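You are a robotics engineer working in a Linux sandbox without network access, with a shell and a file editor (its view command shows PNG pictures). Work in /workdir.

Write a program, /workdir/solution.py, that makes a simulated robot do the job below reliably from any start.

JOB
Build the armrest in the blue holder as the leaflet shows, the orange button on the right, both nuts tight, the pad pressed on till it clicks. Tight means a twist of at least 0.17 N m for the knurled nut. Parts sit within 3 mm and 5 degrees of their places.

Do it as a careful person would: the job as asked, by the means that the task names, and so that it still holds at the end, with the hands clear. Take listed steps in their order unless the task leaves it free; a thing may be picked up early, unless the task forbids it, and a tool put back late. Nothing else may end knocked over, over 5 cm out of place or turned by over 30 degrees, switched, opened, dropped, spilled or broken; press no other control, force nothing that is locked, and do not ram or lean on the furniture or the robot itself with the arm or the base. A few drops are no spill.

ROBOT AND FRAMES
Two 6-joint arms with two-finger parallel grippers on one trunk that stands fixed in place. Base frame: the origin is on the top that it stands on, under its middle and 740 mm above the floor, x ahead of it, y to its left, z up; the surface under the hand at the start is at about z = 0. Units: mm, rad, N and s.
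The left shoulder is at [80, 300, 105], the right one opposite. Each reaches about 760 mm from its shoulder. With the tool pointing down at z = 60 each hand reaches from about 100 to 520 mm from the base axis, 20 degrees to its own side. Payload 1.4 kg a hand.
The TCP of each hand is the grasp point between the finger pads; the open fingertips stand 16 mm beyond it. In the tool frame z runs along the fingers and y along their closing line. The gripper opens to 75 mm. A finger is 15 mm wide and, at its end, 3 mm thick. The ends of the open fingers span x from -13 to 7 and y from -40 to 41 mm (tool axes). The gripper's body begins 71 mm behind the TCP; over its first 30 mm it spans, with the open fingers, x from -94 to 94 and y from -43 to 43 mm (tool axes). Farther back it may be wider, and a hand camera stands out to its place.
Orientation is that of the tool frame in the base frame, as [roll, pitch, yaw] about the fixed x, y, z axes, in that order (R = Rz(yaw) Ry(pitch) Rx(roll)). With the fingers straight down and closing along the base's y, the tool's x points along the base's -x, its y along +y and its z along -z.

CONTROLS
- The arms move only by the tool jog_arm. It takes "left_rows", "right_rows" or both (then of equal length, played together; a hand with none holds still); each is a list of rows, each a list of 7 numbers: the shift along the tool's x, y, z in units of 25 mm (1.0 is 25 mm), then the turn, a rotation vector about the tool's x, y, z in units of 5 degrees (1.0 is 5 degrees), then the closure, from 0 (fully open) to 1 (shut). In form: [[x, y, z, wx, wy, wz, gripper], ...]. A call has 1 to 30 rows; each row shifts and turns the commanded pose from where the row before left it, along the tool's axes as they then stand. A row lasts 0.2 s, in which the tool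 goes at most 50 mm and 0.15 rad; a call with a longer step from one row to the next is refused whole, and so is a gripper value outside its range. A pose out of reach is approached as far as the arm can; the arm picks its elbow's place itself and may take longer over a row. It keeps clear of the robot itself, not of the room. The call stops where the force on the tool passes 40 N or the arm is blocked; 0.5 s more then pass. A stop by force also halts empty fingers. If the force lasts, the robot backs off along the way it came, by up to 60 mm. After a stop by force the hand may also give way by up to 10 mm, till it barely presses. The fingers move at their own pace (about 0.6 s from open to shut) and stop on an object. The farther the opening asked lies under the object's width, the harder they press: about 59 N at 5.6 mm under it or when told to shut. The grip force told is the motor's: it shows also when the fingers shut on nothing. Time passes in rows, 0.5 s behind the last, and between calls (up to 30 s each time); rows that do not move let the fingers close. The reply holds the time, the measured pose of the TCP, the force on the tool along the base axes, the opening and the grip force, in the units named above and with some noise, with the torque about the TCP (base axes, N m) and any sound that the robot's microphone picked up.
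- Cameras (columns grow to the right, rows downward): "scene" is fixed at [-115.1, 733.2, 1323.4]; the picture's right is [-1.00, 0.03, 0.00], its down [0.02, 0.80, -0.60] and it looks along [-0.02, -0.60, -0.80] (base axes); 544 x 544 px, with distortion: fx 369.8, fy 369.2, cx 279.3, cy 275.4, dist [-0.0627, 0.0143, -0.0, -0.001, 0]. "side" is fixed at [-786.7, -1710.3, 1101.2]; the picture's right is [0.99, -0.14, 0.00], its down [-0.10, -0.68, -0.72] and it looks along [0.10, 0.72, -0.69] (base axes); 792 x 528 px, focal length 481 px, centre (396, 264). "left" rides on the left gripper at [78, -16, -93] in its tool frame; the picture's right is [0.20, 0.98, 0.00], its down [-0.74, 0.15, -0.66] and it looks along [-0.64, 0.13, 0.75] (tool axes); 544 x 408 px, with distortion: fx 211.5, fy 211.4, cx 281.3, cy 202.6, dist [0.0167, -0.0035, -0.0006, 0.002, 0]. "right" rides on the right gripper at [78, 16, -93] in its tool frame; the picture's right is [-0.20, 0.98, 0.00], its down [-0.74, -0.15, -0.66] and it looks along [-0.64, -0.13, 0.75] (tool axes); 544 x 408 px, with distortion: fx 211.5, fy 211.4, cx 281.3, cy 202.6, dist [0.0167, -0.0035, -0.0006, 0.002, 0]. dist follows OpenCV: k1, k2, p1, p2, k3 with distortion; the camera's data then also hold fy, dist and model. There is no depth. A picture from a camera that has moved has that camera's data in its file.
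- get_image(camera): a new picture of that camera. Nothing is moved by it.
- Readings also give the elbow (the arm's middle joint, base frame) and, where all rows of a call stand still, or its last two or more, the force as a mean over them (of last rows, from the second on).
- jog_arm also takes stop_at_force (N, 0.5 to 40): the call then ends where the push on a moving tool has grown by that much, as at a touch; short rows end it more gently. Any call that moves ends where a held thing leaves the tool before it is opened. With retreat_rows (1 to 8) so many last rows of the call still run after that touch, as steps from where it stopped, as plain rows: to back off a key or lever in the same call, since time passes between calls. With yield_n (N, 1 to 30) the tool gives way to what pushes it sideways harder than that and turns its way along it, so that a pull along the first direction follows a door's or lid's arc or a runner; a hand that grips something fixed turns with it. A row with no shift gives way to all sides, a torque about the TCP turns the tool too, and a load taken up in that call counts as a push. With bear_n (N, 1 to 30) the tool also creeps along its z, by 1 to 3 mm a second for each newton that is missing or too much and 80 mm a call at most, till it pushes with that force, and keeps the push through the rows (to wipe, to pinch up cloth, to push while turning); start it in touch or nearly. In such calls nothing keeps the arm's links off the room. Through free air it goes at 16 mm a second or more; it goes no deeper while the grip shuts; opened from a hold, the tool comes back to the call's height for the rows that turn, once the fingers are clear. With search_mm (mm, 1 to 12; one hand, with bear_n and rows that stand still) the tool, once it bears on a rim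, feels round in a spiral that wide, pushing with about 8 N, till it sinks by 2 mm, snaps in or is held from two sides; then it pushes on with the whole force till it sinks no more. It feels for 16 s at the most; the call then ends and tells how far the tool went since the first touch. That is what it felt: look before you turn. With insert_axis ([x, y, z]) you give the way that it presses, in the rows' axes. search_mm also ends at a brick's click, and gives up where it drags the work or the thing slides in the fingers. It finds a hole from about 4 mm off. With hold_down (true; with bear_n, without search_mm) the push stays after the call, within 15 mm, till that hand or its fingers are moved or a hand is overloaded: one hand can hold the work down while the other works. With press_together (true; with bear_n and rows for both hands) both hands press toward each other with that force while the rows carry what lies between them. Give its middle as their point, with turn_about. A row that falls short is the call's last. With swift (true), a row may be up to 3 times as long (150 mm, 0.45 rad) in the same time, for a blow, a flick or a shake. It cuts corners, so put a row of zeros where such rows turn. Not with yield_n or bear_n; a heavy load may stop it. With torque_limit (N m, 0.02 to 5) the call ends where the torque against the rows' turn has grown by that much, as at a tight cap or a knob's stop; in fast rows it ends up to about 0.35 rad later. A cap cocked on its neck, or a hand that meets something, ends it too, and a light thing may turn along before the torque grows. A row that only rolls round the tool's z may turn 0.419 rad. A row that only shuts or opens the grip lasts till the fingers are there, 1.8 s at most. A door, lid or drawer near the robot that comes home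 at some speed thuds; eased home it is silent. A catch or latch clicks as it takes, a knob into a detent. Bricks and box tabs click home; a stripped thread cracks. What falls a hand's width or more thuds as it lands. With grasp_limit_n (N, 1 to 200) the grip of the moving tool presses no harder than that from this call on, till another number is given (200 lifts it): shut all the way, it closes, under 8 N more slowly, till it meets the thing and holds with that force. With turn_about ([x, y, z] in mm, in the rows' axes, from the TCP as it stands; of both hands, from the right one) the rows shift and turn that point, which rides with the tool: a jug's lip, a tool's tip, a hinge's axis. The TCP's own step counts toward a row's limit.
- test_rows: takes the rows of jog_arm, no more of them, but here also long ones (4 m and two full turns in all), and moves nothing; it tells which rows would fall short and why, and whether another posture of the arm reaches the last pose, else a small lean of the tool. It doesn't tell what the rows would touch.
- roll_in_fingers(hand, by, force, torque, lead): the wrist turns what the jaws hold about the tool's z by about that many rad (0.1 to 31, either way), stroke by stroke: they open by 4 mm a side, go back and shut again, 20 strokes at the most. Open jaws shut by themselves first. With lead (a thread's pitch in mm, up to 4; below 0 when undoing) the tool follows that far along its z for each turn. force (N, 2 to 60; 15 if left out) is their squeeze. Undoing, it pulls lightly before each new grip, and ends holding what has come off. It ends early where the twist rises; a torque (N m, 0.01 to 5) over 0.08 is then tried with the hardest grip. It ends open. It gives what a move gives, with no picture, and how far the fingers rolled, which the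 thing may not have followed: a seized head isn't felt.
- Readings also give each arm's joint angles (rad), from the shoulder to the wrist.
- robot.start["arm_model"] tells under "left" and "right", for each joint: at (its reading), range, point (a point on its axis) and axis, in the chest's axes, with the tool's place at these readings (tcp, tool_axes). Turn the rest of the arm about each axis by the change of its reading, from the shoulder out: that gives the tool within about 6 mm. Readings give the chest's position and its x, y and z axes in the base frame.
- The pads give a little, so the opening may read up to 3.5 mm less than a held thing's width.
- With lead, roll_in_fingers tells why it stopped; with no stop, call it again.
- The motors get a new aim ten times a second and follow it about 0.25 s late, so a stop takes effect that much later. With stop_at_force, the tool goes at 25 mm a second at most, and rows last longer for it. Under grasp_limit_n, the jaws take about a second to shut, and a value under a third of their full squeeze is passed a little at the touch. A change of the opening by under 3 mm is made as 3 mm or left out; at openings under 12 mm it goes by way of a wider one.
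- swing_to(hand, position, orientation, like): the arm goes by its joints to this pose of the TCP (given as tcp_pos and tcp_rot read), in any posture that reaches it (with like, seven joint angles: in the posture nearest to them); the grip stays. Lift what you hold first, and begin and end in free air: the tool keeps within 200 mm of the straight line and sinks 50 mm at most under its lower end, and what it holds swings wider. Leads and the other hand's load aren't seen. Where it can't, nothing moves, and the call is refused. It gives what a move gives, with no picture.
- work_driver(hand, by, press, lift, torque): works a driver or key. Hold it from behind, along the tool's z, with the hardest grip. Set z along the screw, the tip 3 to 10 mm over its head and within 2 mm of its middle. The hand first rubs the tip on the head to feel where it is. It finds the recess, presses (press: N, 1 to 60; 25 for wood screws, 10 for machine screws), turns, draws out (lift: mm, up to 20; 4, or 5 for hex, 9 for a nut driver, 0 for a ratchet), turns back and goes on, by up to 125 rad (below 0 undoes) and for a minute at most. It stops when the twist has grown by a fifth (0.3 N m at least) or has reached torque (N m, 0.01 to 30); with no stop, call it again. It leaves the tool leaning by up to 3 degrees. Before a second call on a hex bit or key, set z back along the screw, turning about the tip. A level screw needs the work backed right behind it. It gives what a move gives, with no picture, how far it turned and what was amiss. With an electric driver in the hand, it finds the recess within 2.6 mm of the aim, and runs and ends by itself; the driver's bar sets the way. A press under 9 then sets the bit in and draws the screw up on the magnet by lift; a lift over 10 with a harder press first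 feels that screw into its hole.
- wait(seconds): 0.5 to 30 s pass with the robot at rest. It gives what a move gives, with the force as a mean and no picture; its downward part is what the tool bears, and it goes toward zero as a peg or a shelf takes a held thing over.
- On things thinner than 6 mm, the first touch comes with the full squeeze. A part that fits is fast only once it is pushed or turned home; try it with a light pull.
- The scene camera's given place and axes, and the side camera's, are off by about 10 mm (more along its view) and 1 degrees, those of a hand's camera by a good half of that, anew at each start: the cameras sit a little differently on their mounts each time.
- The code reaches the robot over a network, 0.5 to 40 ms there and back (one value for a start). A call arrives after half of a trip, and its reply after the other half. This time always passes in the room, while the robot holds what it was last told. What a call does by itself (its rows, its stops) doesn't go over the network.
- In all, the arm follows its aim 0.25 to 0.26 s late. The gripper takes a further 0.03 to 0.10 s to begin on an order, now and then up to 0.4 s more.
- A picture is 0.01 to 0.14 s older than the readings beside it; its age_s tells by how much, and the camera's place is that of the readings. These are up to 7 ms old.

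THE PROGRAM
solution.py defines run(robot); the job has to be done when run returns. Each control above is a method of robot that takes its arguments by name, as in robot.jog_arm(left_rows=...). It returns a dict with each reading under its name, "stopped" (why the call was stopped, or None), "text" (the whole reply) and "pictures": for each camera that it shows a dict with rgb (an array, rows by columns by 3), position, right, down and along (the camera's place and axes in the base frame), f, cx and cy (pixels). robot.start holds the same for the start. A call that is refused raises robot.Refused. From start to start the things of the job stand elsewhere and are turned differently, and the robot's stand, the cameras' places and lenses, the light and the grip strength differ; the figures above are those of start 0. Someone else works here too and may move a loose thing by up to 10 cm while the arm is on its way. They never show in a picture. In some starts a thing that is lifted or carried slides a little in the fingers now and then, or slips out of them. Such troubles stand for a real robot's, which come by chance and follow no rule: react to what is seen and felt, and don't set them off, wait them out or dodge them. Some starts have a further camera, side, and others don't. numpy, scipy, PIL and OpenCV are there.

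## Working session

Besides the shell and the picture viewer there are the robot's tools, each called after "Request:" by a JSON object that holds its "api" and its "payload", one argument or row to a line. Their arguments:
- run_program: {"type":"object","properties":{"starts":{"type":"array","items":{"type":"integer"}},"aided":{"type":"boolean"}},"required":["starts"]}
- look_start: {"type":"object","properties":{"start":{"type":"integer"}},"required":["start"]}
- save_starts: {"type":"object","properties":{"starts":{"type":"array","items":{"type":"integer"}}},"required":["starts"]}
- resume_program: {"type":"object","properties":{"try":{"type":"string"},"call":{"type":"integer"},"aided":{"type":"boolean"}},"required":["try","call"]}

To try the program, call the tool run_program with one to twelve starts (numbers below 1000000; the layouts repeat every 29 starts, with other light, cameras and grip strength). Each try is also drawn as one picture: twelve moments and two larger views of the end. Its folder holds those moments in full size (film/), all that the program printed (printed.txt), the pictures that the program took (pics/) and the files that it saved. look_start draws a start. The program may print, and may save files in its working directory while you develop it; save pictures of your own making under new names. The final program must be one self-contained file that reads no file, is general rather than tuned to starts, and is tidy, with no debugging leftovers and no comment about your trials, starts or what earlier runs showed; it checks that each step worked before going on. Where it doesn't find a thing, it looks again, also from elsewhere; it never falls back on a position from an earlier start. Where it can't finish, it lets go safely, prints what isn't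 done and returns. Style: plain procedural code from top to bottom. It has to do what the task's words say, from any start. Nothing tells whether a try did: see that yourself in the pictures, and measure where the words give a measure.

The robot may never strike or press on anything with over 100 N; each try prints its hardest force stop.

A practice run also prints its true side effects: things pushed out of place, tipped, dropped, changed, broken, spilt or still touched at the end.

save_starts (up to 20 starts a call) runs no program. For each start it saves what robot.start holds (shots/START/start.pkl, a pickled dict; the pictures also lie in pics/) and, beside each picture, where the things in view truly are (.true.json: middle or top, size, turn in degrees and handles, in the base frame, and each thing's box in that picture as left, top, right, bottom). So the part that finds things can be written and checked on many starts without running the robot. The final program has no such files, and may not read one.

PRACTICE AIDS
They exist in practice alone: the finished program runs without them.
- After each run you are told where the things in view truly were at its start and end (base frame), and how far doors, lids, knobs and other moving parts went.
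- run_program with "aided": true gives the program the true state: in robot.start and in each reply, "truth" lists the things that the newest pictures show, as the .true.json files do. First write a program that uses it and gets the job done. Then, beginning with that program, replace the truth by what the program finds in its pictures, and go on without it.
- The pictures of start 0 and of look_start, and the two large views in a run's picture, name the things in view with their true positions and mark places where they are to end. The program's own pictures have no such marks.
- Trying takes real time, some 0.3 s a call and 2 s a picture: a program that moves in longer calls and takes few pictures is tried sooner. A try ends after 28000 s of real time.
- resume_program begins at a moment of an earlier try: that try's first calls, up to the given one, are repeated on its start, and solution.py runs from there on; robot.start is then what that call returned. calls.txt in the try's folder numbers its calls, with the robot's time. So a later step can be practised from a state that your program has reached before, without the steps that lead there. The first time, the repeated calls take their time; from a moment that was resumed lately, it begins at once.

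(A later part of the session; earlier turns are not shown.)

```bash
cd /workdir && cat src/h_z_look.py src/i_handle.py
```

```text
# ---------------------------------------------------------------- looking

def virtual_shot(hand, q):
    """The picture, without its pixels, that the hand's camera would take from there."""
    arm = state.arms[hand]
    stance = SimpleNamespace(hand=hand, motors=motor_angles(hand, q), way=np.zeros(6), opening=arm.opening, burden=arm.burden,
                             drift=np.zeros(6))
    return place_shot(SimpleNamespace(hand=hand, stances={hand: stance, OTHER[hand]: stance_of(OTHER[hand])},
                                      lens=arm.lens, dist=arm.dist, size=arm.size))


def viewpoints(hand, targets, distances, wanted=200):
    """Random joint angles, clear of everything, from which the camera faces one of the targets; and its way to it."""
    arm, draw, count, found = state.arms[hand], state.rng.uniform, 2000, np.zeros((0, 9))
    for _ in range(wanted // 15):
        target = state.rng.choice(targets, count)
        R = pointing(np.arctan2(*(target - FOOT[hand]).T[1::-1]) + draw(-1.6, 1.6, count), draw(-10, 105, count) * DEG,
                     draw(-1.9, 1.9, count))
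        sight = unit(np.c_[draw(-.4, .4, count), draw(-.65, -.3, count), np.ones(count)]) @ arm.mount[:3, :3].T
        sight *= draw(*distances, (count, 1))
        q = solve_joints(hand, frame(target - (R @ (arm.mount[:3, 3] + sight)[..., None])[..., 0], R))
        able = np.flatnonzero(joint_margin(hand, q) > .05)[:250]
        able = able[travel_room(hand, q[able]) > 20]
        found = np.vstack([found, np.c_[q[able], (R[able] @ sight[able, :, None])[..., 0]]])
        if len(found) >= wanted:
            break
    return found[:wanted, :6], found[:wanted, 6:]


def look_over(hand, points, distances, count, subject=None):
    """Takes pictures from those viewpoints which together pin the points down best."""
    park(OTHER[hand])
    q = viewpoints(hand, points, distances, 150 + 50 * count)[0]
    blockers = [thing for thing in state.things.values() if thing is not subject]
    gains = np.zeros((len(q), len(points), 3, 3), np.float32)
    for i, shot in enumerate(virtual_shot(hand, joints) for joints in q):
        rays = shot.pose[:3, 3] - points
        weights = unhidden(shot, points, blockers) * unit(rays)[:, 2].clip(0) * (distances[1] / norm(rays)) ** 2
        gains[i] = (np.eye(3) - unit(rays)[:, None] * unit(rays)[..., None]) * weights[:, None, None]
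    known, chosen, shots = np.eye(3) * .3, [], []
    for _ in range(min(count, len(q))):
        worth = np.log(np.linalg.det(known + gains)).sum(1)
        worth[chosen] = -np.inf
        chosen.append(worth.argmax())
        known = known + gains[chosen[-1]]
    while chosen:
        nearest = chosen.pop(abs(q[chosen] - state.arms[hand].q).max(1).argmin())
        try:
            travel(hand, q[nearest])
        except Trouble:
            continue
        shots.append(take(hand))
    return shots


# ---------------------------------------------------------------- surveying the table

def spots_in(region, step):
    return np.array([(x, y, 10.) for x in np.arange(region[0][0] + step, region[0][1] - step, step)
                     for y in np.arange(region[1][0] + step, region[1][1] - step / 2, step)])


def calibrate(shots, ties, reaches=(10, 8, 6, 4, 3, 2, 2)):
    """Fits the arms' errors and the places of the things found so far to all the pictures."""
    things = [thing for thing in state.things.values() if thing.name not in ("leaflet", "wall")]
    for thing in things:
        stand(thing)
    fit(shots, things, [np.multiply(thing.spread, (10, 10, .45, 1, 1, 2)) for thing in things], reaches, ties=ties)
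    if "leaflet" in state.things:
        settle(shots, state.things["leaflet"])


def take_stock(shots):
    """Calibrates the arms and finds whatever is still missing, the large things first."""
    ties = common_features(shots)
    if "holder" not in state.things:
        fit(shots, [], [], (30, 30, 20, 20, 14, 10, 7, 5, 3, 2, 2), ties=ties)
    if "leaflet" not in state.things:
        find_leaflet(shots, ties)
    for names, least in ((("holder", "pad"), .45), (("column", "cover", "board", "stand", "bracket"), .33), (KINDS, .4)):
        for name in names:
            if name in state.missing and name != "leaflet":
                find(shots, name, least=least, sure=.62)
        calibrate(shots, ties)
        if "holder" in state.things and "leaflet" in state.things:
            along = turn(2, heading(state.things["holder"].pose))
            state.things["wall"] = new_thing("wall", frame(state.things["leaflet"].pose[:3, 3] + along @ (110, 0, 0), along))


def around(points, margin):
    """The region of the table that reaches that far beyond the points."""
    return np.clip(np.c_[points.min(0) - margin, points.max(0) + margin][:2], *np.array(WHOLE_TABLE).T[..., None])


def look_round(region, distances, count):
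    """Pictures of a region of the table, up to count from each hand that is near it."""
    spots, shots = spots_in(region, 50), []
    for hand in HANDS:
        own = spots[spots[:, 1] * MIRROR[hand] < 200]
        if len(own) > len(spots) / 3:
            shots += look_over(hand, own, distances, count)
    return shots


def survey():
    """Looks over the table until the holder and the large things are found, and calibrates the arms."""
    shots = []
    for hand in HANDS:
        play(hand, rows_for(hand, [state.arms[hand].motors - (0, .4, 0, 0, 0, 0)]))
    for distances, count in (((250, 520), 13), ((200, 400), 8), ((200, 400), 6)):
        shots += look_round(WHOLE_TABLE, distances, count)
        take_stock(shots)
        if all(SHAPES[KINDS[name]].reach < 40 for name in state.missing):
            break
    if "holder" in state.missing or "leaflet" in state.missing:
        raise Trouble("the holder and the leaflet are not both to be seen")
    holder = state.things["holder"]
    for hand in HANDS:
        shots += look_over(hand, carry(holder.pose, holder.shape.outline), (120, 240), 4, holder)
    calibrate(shots, common_features(shots), (6, 4, 3, 2, 2))
    note(state.reading)
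    for name in list(state.missing):
        if not find(shots, name) and name in ("board", "stand"):
            del state.missing[name]
    borne = [carry(thing.pose, thing.shape.corners) for thing in standing(state.things["wall"]) + FOOT_PLATES]
    state.table = ConvexHull(np.vstack(borne)[:, :2]).equations  # there is table at least between the things that it bears


def level_at(points):
    """The height of the assembly's top if it is under one of the points, or else zero."""
    level = floor_under(points)[:, 2].max()
    return level if level > 50 else 0.


def seek_on_top(name, last):
    """Whether a part that was last at that point over the assembly is found lying on it."""
    level = level_at(last[None])
    if not level:
        return False
    spots = floor_under(circle(*last, 50, 8) + 10 * UP)
    spots = np.vstack([spots[spots[:, 2] > level - 15], (*last[:2], level)]) + 5 * UP
    shots = sum((look_over(hand, spots, (120, 220), 3) for hand in HANDS), [])
    for shot in shots:
        align(shot, assembly())
    fit(shots, assembly(), [ON_SEAT] * len(assembly()), drift=NEW_STANCE)
    return find(shots, name, around(last[None], 45), level)


def seek(name):
    """Looks for a missing part, first round where it was last, on the assembly and on the table, then all over the table."""
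    last = state.missing[name]
    if last is not None and seek_on_top(name, last[-1]):
        return
    rounds = [(WHOLE_TABLE, (200, 400), 10), (WHOLE_TABLE, (150, 330), 13)]
    for region, distances, count in rounds if last is None else [(around(last, 150), (170, 320), count) for count in (5, 8)] + rounds:
        if find(look_round(region, distances, count), name, region):
            return
    raise Trouble(f"the {name} is nowhere to be seen")


def find_hole(shots, column):
    """Turns the column's model end for end if the hole for the button shows better on the other side."""
    adjust(shots, column)
    poses, shown = (column.pose, half_turned(column.shape, column.pose)), []
    for pose in poses:
        column.pose = pose
        shown.append(support(shots, column, holes_only=True)[0])
    print("  holes", np.array(shown))
    column.pose = poses[int(shown[1] > shown[0] + .15)]


def inspect(name):
    """Makes sure from close by where a loose part is and how it rests."""
    thing = state.things[name]
    shape, outline = thing.shape, carry(thing.pose, thing.shape.outline)
    hand = min(HANDS, key=lambda hand: abs(norm(outline.mean(0) - FOOT[hand]) - 250))
    shots = look_over(hand, outline, (125 + shape.reach / 2, 180 + shape.reach), 3, thing)
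    settle(shots, thing)
    if shape.spins == ROUND or thing.support < .62:
        forget(thing, outline)
        if not find(shots, name, around(outline, 20), level_at(outline), least=.45 if shape.coiled else .52, sure=1):
            raise Trouble(f"the {name} is not where it was")
    thing = state.things[name]
    print("  inspect", name, hand, len(shots), carry(thing.pose, shape.middle), round(np.arccos(thing.pose[2, 2]) / DEG), thing.spread is LOOSE, round(thing.support, 2))
    if name == "column":
        find_hole(shots, thing)


# ---------------------------------------------------------------- watching

IN_HAND, SLIP = (2.5, 1.5, 2.5, 2.5, 4, 2.5), (6, .3, 6, .5, 6, .5)
ON_SEAT, NEW_STANCE, SAME_STANCE = (.5, .5, .2, .2, .2, .4), (3, .45), (1.2, .25)
BETWEEN_PADS = np.array([0., 0., 5.])


def assembly():
    """The holder and the parts that have been fitted, the last one first."""
    return [state.things[name] for name in ["holder", *state.fitted][::-1]]


def share_seen(shot, thing, point, radius):
    """The share of the thing's edges round about a point that the camera sees."""
    weights = thing.shape.length / (1 + (norm(carry(pose_in(shot, thing), thing.shape.at) - point) / radius) ** 4)
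    return weights[visible_edges(shot, thing)[0]].sum() / weights.sum()


def take_post(hand, base, joint, tool_poses, first_eye):
    """Puts this hand where its camera sees the joint from another side than the first eye does.

    It keeps clear of the other hand at those poses.
    """
    worker = state.arms[OTHER[hand]]
    thing, first_sight = worker.load, unit(joint - first_eye)
    centres, radii = padded(*arm_balls(worker.hand, solve_joints(worker.hand, np.array(tool_poses)), FULL_OPENING))
    swept = np.column_stack([centres.reshape(-1, 3), np.tile(radii, len(centres))])
    outline = carry(np.array(tool_poses) @ thing.pose, thing.shape.outline).reshape(-1, 3)
    swept = np.vstack([swept, np.c_[outline, np.full(len(outline), 12)]])
    for distances in ((130, 220), (190, 300), (280, 420)):
        q, sights = viewpoints(hand, joint[None], distances, 300)
        clear = room_between(*padded(*arm_balls(hand, q, state.arms[hand].opening)), swept) > 5
        q, sights = q[clear], sights[clear]
        sideways = np.cross(unit(sights), first_sight)
        worth = (norm(sideways) + 2 * abs(sideways[:, 2])) * norm(sights[:, :2]) / norm(sights) ** 2
        ranked = []
        for i in np.argsort(-worth)[:30]:
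            shot = virtual_shot(hand, q[i])
            seen = [share_seen(shot, part, joint, 10 + thing.shape.reach / 2) for part in (thing, base)]
            ranked.append((worth[i] * np.prod(seen), i))
        for merit, i in sorted(ranked, reverse=True)[:3]:
            try:
                if merit > 0:
                    return travel(hand, q[i])
            except Trouble:
                continue
    return None


def fit_at_assembly(shots, thing, spread, fresh):
    """Fits a thing, and the cameras' places, to pictures that show it near the assembly."""
    built = [part for part in assembly() if part is not thing]
    for shot in shots if fresh else ():
        align(shot, built)
    fit(shots, [thing, *built], [spread] + [ON_SEAT] * len(built), (7, 6, 5, 4, 3, 2, 2) if fresh else (5, 3, 2, 2),
        NEW_STANCE if fresh else SAME_STANCE, blind=.3)


def as_reached(shot, pose):
    """A pose that the picture shows, in terms of the joint readings of the arm that took it."""
    stance = shot.stances[shot.hand]
    return linkage(shot.hand, stance.q)[2] @ inverse(stance.pose) @ pose


# ---------------------------------------------------------------- picking up and setting down

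GRIP_TOLERANCE = np.array([1.5, 1.5, 1.2, .03, .03, .03])


def back_off(hand, opening, by=BACK_OFF):
    """Opens the fingers and draws them back."""
    arm = state.arms[hand]
    set_fingers(hand, opening)
    while by > 5 and joint_margin(hand, solve_joints(hand, backed(arm.pose, by))) < .03:
        by -= 8
    glide(hand, gap(arm.pose, backed(arm.pose, by)), step=14)


def unload(hand):
    """Counts the hand as empty; returns what it held."""
    arm = state.arms[hand]
    thing, arm.load, arm.burden = arm.load, None, np.zeros(4)
    thing.pose, thing.hand = arm.pose @ thing.pose, None
    return thing


def check_grip(hand):
    """Gives the held thing up for lost if the fingers have shut."""
    arm = state.arms[hand]
    if arm.opening < arm.grip * .4:
        thing = unload(hand)
        forget(thing, [thing.origin, thing.pose[:3, 3]])
        raise Trouble(f"the {thing.name} has slipped out of the fingers")


def pick_up(thing, move):
    """Grips the thing as planned and lifts it."""
    hand, arm = move.hand, state.arms[move.hand]
    park(OTHER[hand])
    hold, expected = move.hold, thing.pose
    arm.closure = 1 - opening_for(move.width) / FULL_OPENING
    travel(hand, solve_joints(hand, backed(thing.pose @ hold)))
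    for stand_off in (12, 0):
        shot = take(hand)
        recover([shot], thing, thing.spread, (3, 3, 1.5, .3, .3, 1), [thing.pose], .55)
        shown, length = support([shot], thing)
        print("  pick", thing.name, np.array((shown, length)), gap(expected, thing.pose) / (1, 1, 1, DEG, DEG, DEG), state.robot.n)
        if shown < (.2 if thing.shape.coiled else .48) and length > 30:
            thing.pose = expected
            raise Trouble(f"the {thing.name} is not where it was")
        thing.pose, arm.stance.drift = as_reached(shot, thing.pose), np.zeros(6)
        steer(hand, backed(thing.pose @ hold, stand_off), GRIP_TOLERANCE * (1 + stand_off / 6))
    arm.grip = set_fingers(hand, 0)
    print("  width", arm.grip, gap(arm.pose, thing.pose @ hold))
    if not max(move.width - 4.5, 2) < arm.grip < move.width + 2:
        back_off(hand, max(opening_for(move.width), min(arm.grip + 8, FULL_OPENING)))
        raise Trouble(f"the {thing.name} is not between the fingers")
    thing.origin, held = thing.pose[:3, 3], inverse(arm.pose) @ thing.pose
    thing.pose = shifted(inverse(hold), (held @ hold)[:3, 3] * (1, 0, 1))
    thing.hand, arm.load = hand, thing
    arm.burden = thing.shape.mass * np.r_[carry(thing.pose, thing.shape.centre), 1]
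    forget_lag(arm, LOAD_FIGURE)
    glide(hand, np.r_[0, 0, 36, 0, 0, 0.])
    look_at_load(hand)


def look_at_load(hand, shots=None):
    """Measures, by default with the hand's own camera, how the held thing sits in the fingers; returns how far it has slid."""
    check_grip(hand)
    arm = state.arms[hand]
    thing, before = arm.load, arm.load.pose
    swings = np.array((0, 0, 14, -14, 28, -28, 42, -42, 56, -56, 70, -70, 84, -84)) * DEG
    guesses = frame(BETWEEN_PADS, turn(1, swings)) @ frame(-BETWEEN_PADS) @ before
    recover(shots or [take(hand)], thing, IN_HAND, SLIP, [] if thing.shape.coiled else guesses, .72)
    arm.burden = thing.shape.mass * np.r_[carry(thing.pose, thing.shape.centre), 1]
    print("  in hand", round(thing.support, 2), gap(before, thing.pose) / (1, 1, 1, DEG, DEG, DEG), state.robot.n)
    return norm(carry(thing.pose, thing.shape.corners) - carry(before, thing.shape.corners)).max()


def let_go(hand):
    """Opens the fingers round the held thing and draws them back."""
    arm = state.arms[hand]
    check_grip(hand)
    arm.burden = np.zeros(4)
    drive(hand, arm.motors[None])
    others, openings = standing(), [opening_for(arm.grip + 1, spare) for spare in SPARES]
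    unload(hand)
    rooms = [ease(room_to(others, centres, radii, -np.inf), radii)
             for centres, radii in (arm_balls(hand, arm.q, opening) for opening in openings)]
    back_off(hand, openings[(np.minimum(rooms, .45) + SPARES / 100).argmax()])


def costs_at(hand, goals, rise):
    """How awkward it is to lower the held thing by rise onto each of the goals and to let go of it there."""
    arm = state.arms[hand]
    return awkwardness(hand, goals @ inverse(arm.load.pose), ((0, 0), (BACK_OFF, 0), (0, rise)), arm.opening + 7, standing(),
                       arm.load.shape.mass)


def aim_for(hand, goal, rise):
    """Of the like poses of the held thing at the goal, the one that suits the arm best."""
    thing = state.arms[hand].load
    goals = spun(thing.shape, goal)
    margins = joint_margin(hand, solve_joints(hand, along_path(goals @ inverse(thing.pose), ((0, 0), (0, rise))))).min(0)
    if margins.max() < .02:
        raise Trouble(f"the {thing.name} is held in a way that does not suit its place")
    costs = np.min([costs_at(hand, shifted(goals, UP * short), rise - short) + 4 * short for short in (0, 2.5, 5)], 0)
    return goals[costs.argmin() if np.isfinite(costs.min()) else margins.argmax()]


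def hover(hand, goal, rise, more=(0,)):
    """Carries the held thing to rise above the goal, or more if it can; returns the like of the goal that it is over."""
    thing = state.arms[hand].load
    for _ in range(4):
        goal = aim_for(hand, goal, rise)
        q = solve_joints(hand, shifted(goal, UP * np.add(rise, more)[:, None]) @ inverse(thing.pose))
        travel(hand, q[joint_margin(hand, q) > .02][0])
        if look_at_load(hand) < 8:
            return goal
    raise Trouble(f"the {thing.name} keeps sliding in the fingers")


def set_on_table(hand, spot):
    """Lowers the held thing until the table bears it and lets go."""
    arm = state.arms[hand]
    park(OTHER[hand])
    thing, spot = arm.load, hover(hand, spot, 25)
    steer(hand, shifted(spot, UP * 5) @ inverse(thing.pose), GRIP_TOLERANCE * 1.5)
    glide(hand, gap(arm.pose, shifted(spot, UP * -3) @ inverse(thing.pose)), step=4, free=False)
    print("  on table", gap(arm.pose @ thing.pose, spot))
    let_go(hand)
    thing.pose, thing.spread = shifted(spot, (thing.pose - spot)[:3, 3] * (1, 1, 0)), ON_TABLE


def lift_clear(hand):
    """Lifts the held thing off whatever it is on."""
    arm, rises = state.arms[hand], np.arange(0., 140, 5)
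    look_at_load(hand)
    tools = shifted(arm.pose, UP * rises[:, None])
    room = room_to(standing(), carry(tools @ arm.load.pose, arm.load.shape.outline), 0.).min(-1)
    room[joint_margin(hand, solve_joints(hand, tools)) < .03] = -np.inf
    if room[0] < 8 and np.isfinite(room.max()):
        glide(hand, np.r_[UP * rises[room.clip(None, 8).argmax()], 0, 0, 0], free=False)


def put_down(hand):
    """Sets the held thing on a free part of the table; if the grip allows no better, aslant, to settle by itself."""
    thing = state.arms[hand].load
    lift_clear(hand)
    for slant in (0, 20, 40, 70):
        spots = free_spots(thing, 200, range(len(thing.shape.rests)))
        axes = turn(2, state.rng.uniform(0, 2 * np.pi, len(spots)))
        spots = frame(spots[:, :3, 3], axes @ turn(0, slant * DEG) @ axes.transpose(0, 2, 1) @ spots[:, :3, :3])
        spots = shifted(spots, -UP * carry(spots, thing.shape.corners)[..., 2:].min(1))
        costs = costs_at(hand, spun(thing.shape, spots), 25).min(-1) - 4 * spots[:, 2, 2]
        if costs.min() < RISKY / 2:
            set_on_table(hand, spots[costs.argmin()])
            return slant and forget(thing, [thing.pose[:3, 3]])
    raise Trouble(f"there is no place to put the {thing.name} down")


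# ---------------------------------------------------------------- guiding a part onto its seat

def worst_support(shots, things):
    """The support for the things in that picture which shows enough of them and bears them out least."""
    shown, lengths = np.array([[support([shot], thing) for thing in things] for shot in shots]).T
    return ((shown * lengths).sum(0) / (lengths.sum(0) + 1e-6))[lengths.sum(0) > 40].min(initial=1.)


def nearer_or_farther(thing, pose, by):
    """The pose of a held thing, shifted along the line of sight of the hand's own camera, which cannot tell the difference."""
    return shifted(pose, by * unit(carry(pose, thing.shape.middle) - state.arms[thing.hand].mount[:3, 3]))


def find_coil(shots, thing):
    """Moves a held spring along its own camera's line of sight to where the other pictures show it best."""
    start, ranked = thing.pose, []
    for by in np.arange(-5., 6):
        thing.pose = nearer_or_farther(thing, start, by)
        shown, length = support(shots[1:], thing)
        ranked.append((shown * length / (length + 10) - .02 * abs(by), by))
    thing.pose = nearer_or_farther(thing, start, max(ranked)[1])
    fit_at_assembly(shots, thing, np.multiply(IN_HAND, .5), fresh=False)


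def locate(hand, shots, fresh):
    """Fits the held thing and the assembly to pictures of which the first is the hand's own; returns how well they agree."""
    thing, stances = state.arms[hand].load, [shot.stances[shot.hand] for shot in shots]
    parts = [thing, *assembly()]

    def estimate():
        return [part.pose for part in parts], [stance.drift for stance in stances]

    def go_back_to(poses, drifts):
        for part, pose in zip(parts, poses):
            part.pose = pose
        for stance, drift in zip(stances, drifts):
            stance.drift = drift
        for shot in shots:
            place_shot(shot)

    if thing.shape.coiled and not fresh:  # its outline is so vague that fit after fit would wander off
        thing.pose = thing.first_seen
    best = first = -1, *estimate()
    for attempt in range(3):
        if attempt == 1:
            go_back_to(first[1], [0 * drift for drift in first[2]])
        if attempt == 2 and not thing.shape.coiled:
            look_at_load(hand, shots)
        for shot in shots[1:] if attempt == 2 else ():
            align(shot, [thing], 11)
        fit_at_assembly(shots, thing, np.multiply(IN_HAND, .5), fresh or attempt)
        merit = min(worst_support(shots, [thing]) + .3 * thing.shape.coiled, worst_support(shots, assembly()) + .05)
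        if merit - .04 * attempt > best[0]:
            best = merit - .04 * attempt, *estimate()
        go_back_to(*best[1:])
        if best[0] > .64:
            break
    if fresh and thing.shape.coiled:
        find_coil(shots, thing)
        thing.first_seen = thing.pose
    return best[0]


def bring_over(hand, base, step):
    """Takes the held thing to just above the base and posts the other hand to watch; returns the seat on the base."""
    arm, watcher = state.arms[hand], OTHER[hand]
    low = hover(hand, shifted(base.pose @ step.seat, UP * step.stop), step.entry + 7 - step.stop, (25, 15, 5, 0))
    seat, tool = shifted(low, -UP * step.stop), low @ inverse(arm.load.pose)
    height, joint = (arm.pose @ arm.load.pose - seat)[2, 3], seat[:3, 3] + UP * step.entry
    steer(hand, shifted(tool, UP * (min(step.entry + 12, height) - step.stop)), GRIP_TOLERANCE * 3)
    seat, shots = inverse(base.pose) @ seat, [take(hand)]
    for _ in range(1 if support(shots, base)[1] > 80 else 2):
        take_post(watcher, base, joint, [arm.pose, tool, backed(tool)], shots[-1].pose[:3, 3])
        shots.append(take(watcher))
    return seat, shots


def measure(hand, base, seat, first_shots=None):
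    """Looks with both cameras; returns the nudge that would seat the held thing, and where that thing is."""
    check_grip(hand)
    thing, shots = state.arms[hand].load, first_shots or [take(hand), take(OTHER[hand])]
    merit = locate(hand, shots, fresh=bool(first_shots))
    now = pose_in(shots[0], thing)
    error = gap(now, base.pose @ seat)
    print("  guide", thing.name, (error / (1, 1, 1, DEG, DEG, DEG)).round(1), [[float(round(support([s], t)[0], 2)) for s in shots] for t in (thing, base)], round(merit, 2), state.robot.n)
    if norm(error[:2]) > 30 or norm(error[3:5]) > 14 * DEG:
        raise Trouble(f"the {thing.name} has slid in the fingers")
    return error, now[:3, 3]


def enter(hand, base, seat, step, shots):
    """Lines the held thing up above the point where it meets the base, and lowers it a little beyond that point."""
    shape = state.arms[hand].load.shape
    tolerance = np.array([step.play, step.play, 2.5, .02, .02, .1 if shape.spins == ROUND else step.play / shape.reach])
    for attempt in range(12):
        error, point = measure(hand, base, shifted(seat, (step.ahead, 0, 0)), None if attempt else shots)
        high = -error[2] > step.entry + 7
        ready = attempt and not high and (abs(error / tolerance)[[0, 1, 3, 4, 5]] < 1 + attempt / 8).all()
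        error[2] += max(step.entry - 7, step.stop) if ready else step.entry + 3.5
        tolerance[2] = 1.2 if high else 2.5
        if trim(hand, error, point, tolerance, free=not ready and error[2] < 2.5):
            break
        if ready:
            return
    raise Trouble(f"the {step.name} cannot be lined up")


def lower(hand, base, seat, step):
    """Lowers the held thing along its guide as long as it follows; returns whether it got down, and its height."""
    lowest, eased, stalls, leeway = np.inf, False, 0, 3. if state.arms[hand].load.shape.coiled else 6.5
    for _ in range(10):
        error, point = measure(hand, base, seat)
        height, aside = -error[2], norm(error[:2])
        stalled, inside = height > lowest - .5, height < step.entry - 2.5
        if aside < leeway and height < step.stop + (min(4, step.entry / 3) if stalled else 1.2):
            return True, height
        stalls = stalls + 1 if stalled else 0
        if aside > (2 + step.play + (step.entry - height) / 30 if inside else 1.5 * step.play) or stalls > 4 * inside:
            break
        askew = inside and norm(error[3:5]) > .025 and not eased
        down = 0 if askew else min(height - step.stop + 3, 8 + (step.entry - height) * .6 if inside else 4)
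        lowest, eased = min(lowest, height), askew
        if glide(hand, np.r_[error[:2], -down, error[3:]], point, step=5, free=False):
            raise Trouble(f"the {step.name} was stopped on its way down")
    return False, height


def slide_on(hand, base, seat, step, shots):
    """Lines the held thing up and lowers it as far as the step says, backing up where it meets the rim."""
    thing = state.arms[hand].load
    for attempt, by in enumerate((0, 2.5, -5)):
        if attempt and thing.shape.coiled:
            thing.first_seen = nearer_or_farther(thing, thing.first_seen, by)
        enter(hand, base, seat, step, None if attempt else shots)
        down, height = lower(hand, base, seat, step)
        if down:
            return
        glide(hand, np.r_[UP * (step.entry + 9 - height), 0, 0, 0], free=False)
    raise Trouble(f"the {step.name} does not go onto the {step.base}")


def guide_on(hand, step):
    """Guides the held thing onto its base and lets go; after a failure the other hand watches from elsewhere."""
    base = state.things[step.base]
    for tries_left in (2, 1, 0):
        seat, shots = bring_over(hand, base, step)
        try:
            slide_on(hand, base, seat, step, shots)
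            return let_go(hand)
        except Trouble as trouble:
            if not (tries_left and state.arms[hand].load):
                raise
            print(f"Trying again: {trouble}.")
            lift_clear(hand)
            park(OTHER[hand])
```

```bash
cd /workdir && cat src/j_nuts.py && cat dev/build.py dev/x_job.py dev/ed.py && grep -n "report\|print\|checkpoint\|robot\.n" src/*.py | cut -c1-170
```

```text
# ---------------------------------------------------------------- tightening a nut

PITCH, THREAD_LENGTH, NUT_OPENING = 1., 6., 34.
FREE_TWIST, FIRM_TWIST = .14, .33  # N m: what the motors feel while the nut runs free, and how much more once it is tight


def plan_strokes(nut):
    """The hand and the hold, and the headings between which it can turn the nut farthest in one stroke."""
    headings, best = -np.arange(72) * 5 * DEG, SimpleNamespace(sweep=30 * DEG, hand=None)
    lowest = carry(state.things["cover"].pose, (0, 0, 27))[2]
    for hand, lean in itertools.product(HANDS, (38, 45, 52, 60)):
        R = pointing(0, lean * DEG)
        hold = frame(9 * UP - R @ (-1, 0, 11.5), R)
        tools = frame(nut.pose[:3, 3] + UP * (lowest - nut.pose[2, 3]), turn(2, headings)) @ hold
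        path = ((0, 0), (0, THREAD_LENGTH), (25, THREAD_LENGTH))
        able = awkwardness(hand, tools, path, NUT_OPENING, standing(nut)) < RISKY
        runs = np.argmin([np.roll(able, -i) for i in range(60)], 0)
        sweep = (runs.max() - 1) * 5 * DEG
        if sweep > best.sweep + 3 * DEG:
            best = SimpleNamespace(hand=hand, hold=hold, first=headings[runs.argmax()], sweep=sweep)
    if best.hand is None:
        raise Trouble("no hand can turn the nut")
    return best


def stroke(plan, centre, first, last, sink=0.):
    """Turns the hand about the nut between two shares of its sweep; returns the twist that the motors feel."""
    shares = np.linspace(first, last, int(abs(last - first) * plan.sweep / .12) + 2)[1:]
    places = centre - sink * UP * np.linspace(0, 1, len(shares) + 1)[1:, None]
    q = solve_joints(plan.hand, frame(places, turn(2, plan.first - shares * plan.sweep)) @ plan.hold)
    if joint_margin(plan.hand, q).min() < 0 or drive(plan.hand, motor_angles(plan.hand, q), free=last < first):
        raise Trouble("the hand was stopped while turning the nut")
    return state.reading[plan.hand + "_ft_torque"][2]


def run_down(nut):
    """Runs the nut down its stud stroke by stroke; returns whether it has come to resist firmly."""
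    plan = plan_strokes(nut)
    hand, arm = plan.hand, state.arms[plan.hand]
    start, twists = frame(R=turn(2, plan.first)) @ plan.hold, nut.twists[hand]
    park(OTHER[hand])
    arm.closure = 1 - NUT_OPENING / FULL_OPENING
    travel(hand, solve_joints(hand, backed(shifted(start, nut.pose[:3, 3]), 25)))
    shot = take(hand)
    fit_at_assembly([shot], nut, (.7, .7, .5, .5, .5, .1), fresh=True)
    centre, near_end, firm = as_reached(shot, nut.pose)[:3, 3], nut.turns > 1, False
    for _ in range(int(9 * 2 * np.pi / plan.sweep)):
        steer(hand, shifted(start, centre), GRIP_TOLERANCE * 1.2)
        if not 18.5 < set_fingers(hand, 0) < 24:
            break
        sink = PITCH * plan.sweep / (2 * np.pi) * (nut.turns < THREAD_LENGTH / PITCH)
        shares = np.linspace(0, 1, 8 if near_end else 2)
        for first, last in zip(shares, shares[1:]):
            twists.append(stroke(plan, centre, first, last, sink + (nut.turns < .7)))
            extra = np.array(twists[-3:]) - np.median(twists[:8] if len(twists) > 4 else FREE_TWIST)
            firm = near_end and (extra[-1] > FIRM_TWIST or extra.min() > .75 * FIRM_TWIST)
            if firm:
                break
        across = arm.pose[:3, 1] * (1, 1, 0)
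        centre = centre - sink * UP + .5 * across * ((carry(arm.pose @ inverse(plan.hold), np.zeros(3)) - centre) @ across)
        nut.pose, nut.turns = shifted(nut.pose, -sink * last * UP), nut.turns + last * plan.sweep / (2 * np.pi)
        near_end = extra[-1] > .09 or nut.turns > THREAD_LENGTH / PITCH + .3
        print("  stroke", round(nut.turns, 2), twists[-1], arm.opening, centre, state.robot.n)
        if firm:
            break
        set_fingers(hand, NUT_OPENING)
        stroke(plan, centre, 1, 0)
    back_off(hand, NUT_OPENING, 25)
    return firm


def tighten(nut):
    """Turns the nut until it is tight."""
    nut.turns, nut.twists = 0., {hand: [] for hand in HANDS}
    for _ in range(4):
        try:
            if run_down(nut):
                return
        except Trouble as trouble:
            print(f"Trying again: {trouble}.")
            for hand in HANDS:
                if norm((state.arms[hand].pose - nut.pose)[:3, 3]) < 45:
                    back_off(hand, NUT_OPENING, 25)
    raise Trouble(f"the {nut.name} does not get tight")
"""build.py [extra dev files...] [ck=path] [NAME=value]: concatenates src/*.py (+ dev files) into solution.py and dev/sol.py"""
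import sys,glob,os,pickle
os.chdir('/workdir')
src=''.join(open(f).read() for f in sorted(glob.glob('src/*.py')))
open('dev/sol.py','w').write(src)
args=sys.argv[1:]
if args==['final']: open('solution.py','w').write(src)
elif args:
    extra='\n\nRESUME = None\n'
    for a in args:
        if a.startswith('ck='):
            b=open(a[3:],'rb').read(); extra+=f'RESUME = {b!r}\n'; print('resume call',pickle.loads(b)[0])
        elif '=' in a: extra+=a+'\n'
    extra+=''.join('\n\n'+open('dev/'+f).read() for f in args if '=' not in f)
    open('solution.py','w').write(src+extra)
def save_shots(shots, name='shots.pkl'):
    pickle.dump((freeze(), [{k: v for k, v in vars(s).items() if k not in ('tones', 'maps')} for s in shots]), open(name, 'wb'))
def report(name, found, _r=report):
    if 'holder' in state.things and state.robot.n > 60: _r(name, found)
_find = find
def find(shots, name, region=WHOLE_TABLE, level=0., **kw):
    if state.robot.n > 60: save_shots(shots, f'find_{state.robot.n}_{name[:3]}.pkl')
    return _find(shots, name, region, level, **kw)
_stock = take_stock
def take_stock(shots):
    save_shots(shots); _stock(shots)
    print(' '.join(f"{n[:3]} {support(shots, x)[0]:.2f}" + ('L' if x.spread is LOOSE else '') + (f' t{np.arccos(x.pose[2,2])/DEG:.0f}' if x.pose[2, 2] < .99 else '') + ';' for n, x in state.things.items() if n != 'wall'), 'MISSING', list(state.missing))
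def run(robot):
    import resource, sys, re
    out, sys.stdout = sys.stdout, open('log.txt', 'w', buffering=1)
    try:
        if RESUME:
            state.robot = Spy(robot); state.robot.n = thaw(RESUME); note(robot.start)
            if globals().get('DROP'):
                state.robot.n = DROP
                for h in HANDS:
                    state.arms[h].closure = 1 - state.arms[h].opening / 75
                    if state.arms[h].load: t = unload(h); forget(t, [globals().get('AT', t.pose[:3, 3])])
                    command_anew(h)
        else:
            connect(Spy(robot)); state.done = []; survey(); checkpoint('survey')
        for step in STEPS.values():
            if step.name in state.done: continue
            if globals().get('UNTIL') == step.name: return
            held = [h for h in HANDS if state.arms[h].load]
            if held:
                thing = state.arms[held[0]].load; guide_on(held[0], step)
                if is_seated(step, thing.pose): state.fitted.append(step.name)
            if step.name not in state.fitted:
                fit_part(step)
                if KINDS[step.name] in ('nut', 'pad'): checkpoint(step.name + '_loose')
            if KINDS[step.name] == "nut": tighten(state.things[step.name])
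            if step.name == "pad": press_pad()
            state.done.append(step.name); checkpoint(step.name)
        withdraw()
        print('ALL DONE')
    except Exception: traceback.print_exc(file=__import__('sys').stdout)
    finally:
        dump(); sys.stdout = out; L = open('log.txt').read().split('\n')
        print(' / '.join(l.strip().replace('Trying again: the ', '')[:70] for l in L if re.match(r'Trying|   STOP|   SOUND|   SHORT|REFUSED|ALL|.*(Error|Trouble)', l))[-700:])
        print('done', len(state.done), 'calls', state.robot.n, 'cpu', round(time.process_time()), 'MB', resource.getrusage(resource.RUSAGE_SELF).ru_maxrss // 1024)
import os; os.chdir('/workdir')
def sub(f,a,b,n=1):
    f='src/'+f.removesuffix('.py')+'.py' if '/' not in f else f
    s=open(f).read(); assert s.count(a)>=1,(f,a); open(f,'w').write(s.replace(a,b) if n==0 else s.replace(a,b,n))
def swap(f,start,end,new):
    f='src/'+f.removesuffix('.py')+'.py' if '/' not in f else f
    s=open(f).read(); a=s.index(start); b=s.index(end,a+1) if end else len(s); open(f,'w').write(s[:a]+new+s[b:])
src/f_find.py:197:    report(name, found)
src/h_z_look.py:170:    print("  holes", np.array(shown))
src/h_z_look.py:186:    print("  inspect", name, hand, len(shots), carry(thing.pose, shape.middle), round(np.arccos(thing.pose[2, 2]) / DEG), thing.spread is LOOSE, round
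src/i_handle.py:109:        print("  pick", thing.name, np.array((shown, length)), gap(expected, thing.pose) / (1, 1, 1, DEG, DEG, DEG), state.robot.n)
src/i_handle.py:116:    print("  width", arm.grip, gap(arm.pose, thing.pose @ hold))
src/i_handle.py:138:    print("  in hand", round(thing.support, 2), gap(before, thing.pose) / (1, 1, 1, DEG, DEG, DEG), state.robot.n)
src/i_handle.py:192:    print("  on table", gap(arm.pose @ thing.pose, spot))
src/i_handle.py:308:    print("  guide", thing.name, (error / (1, 1, 1, DEG, DEG, DEG)).round(1), [[float(round(support([s], t)[0], 2)) for s in shots] for t in (thing, b
src/i_handle.py:376:            print(f"Trying again: {trouble}.")
src/j_nuts.py:65:        print("  stroke", round(nut.turns, 2), twists[-1], arm.opening, centre, state.robot.n)
src/j_nuts.py:82:            print(f"Trying again: {trouble}.")
src/k_job.py:26:        print("  press", force, state.reading[hand + "_ft_force"], gap(tool, state.arms[hand].pose)[:3], state.clicks - clicks)
src/k_job.py:80:    print("move", name, move.hand, round(move.cost, 1), move.width, None if move.goal is None else move.goal[:3, 3], move.hold[2, :3])
src/k_job.py:114:    print("  pin", redness)
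src/k_job.py:129:        print("  seated", step.name, off, np.array((shown, length)))
src/k_job.py:151:                checkpoint(step.name + "_held")
src/k_job.py:154:            print(f"Trying again: {trouble}.")
src/k_job.py:168:            print(f"Trying again: {trouble}.")
src/k_job.py:181:                print(f"Trying again: {trouble}.")
src/k_job.py:194:            print(f"While withdrawing: {trouble}.")
src/k_job.py:210:        print(f"Stopped because {trouble}. Not done: {', '.join(to_do)}.")
```

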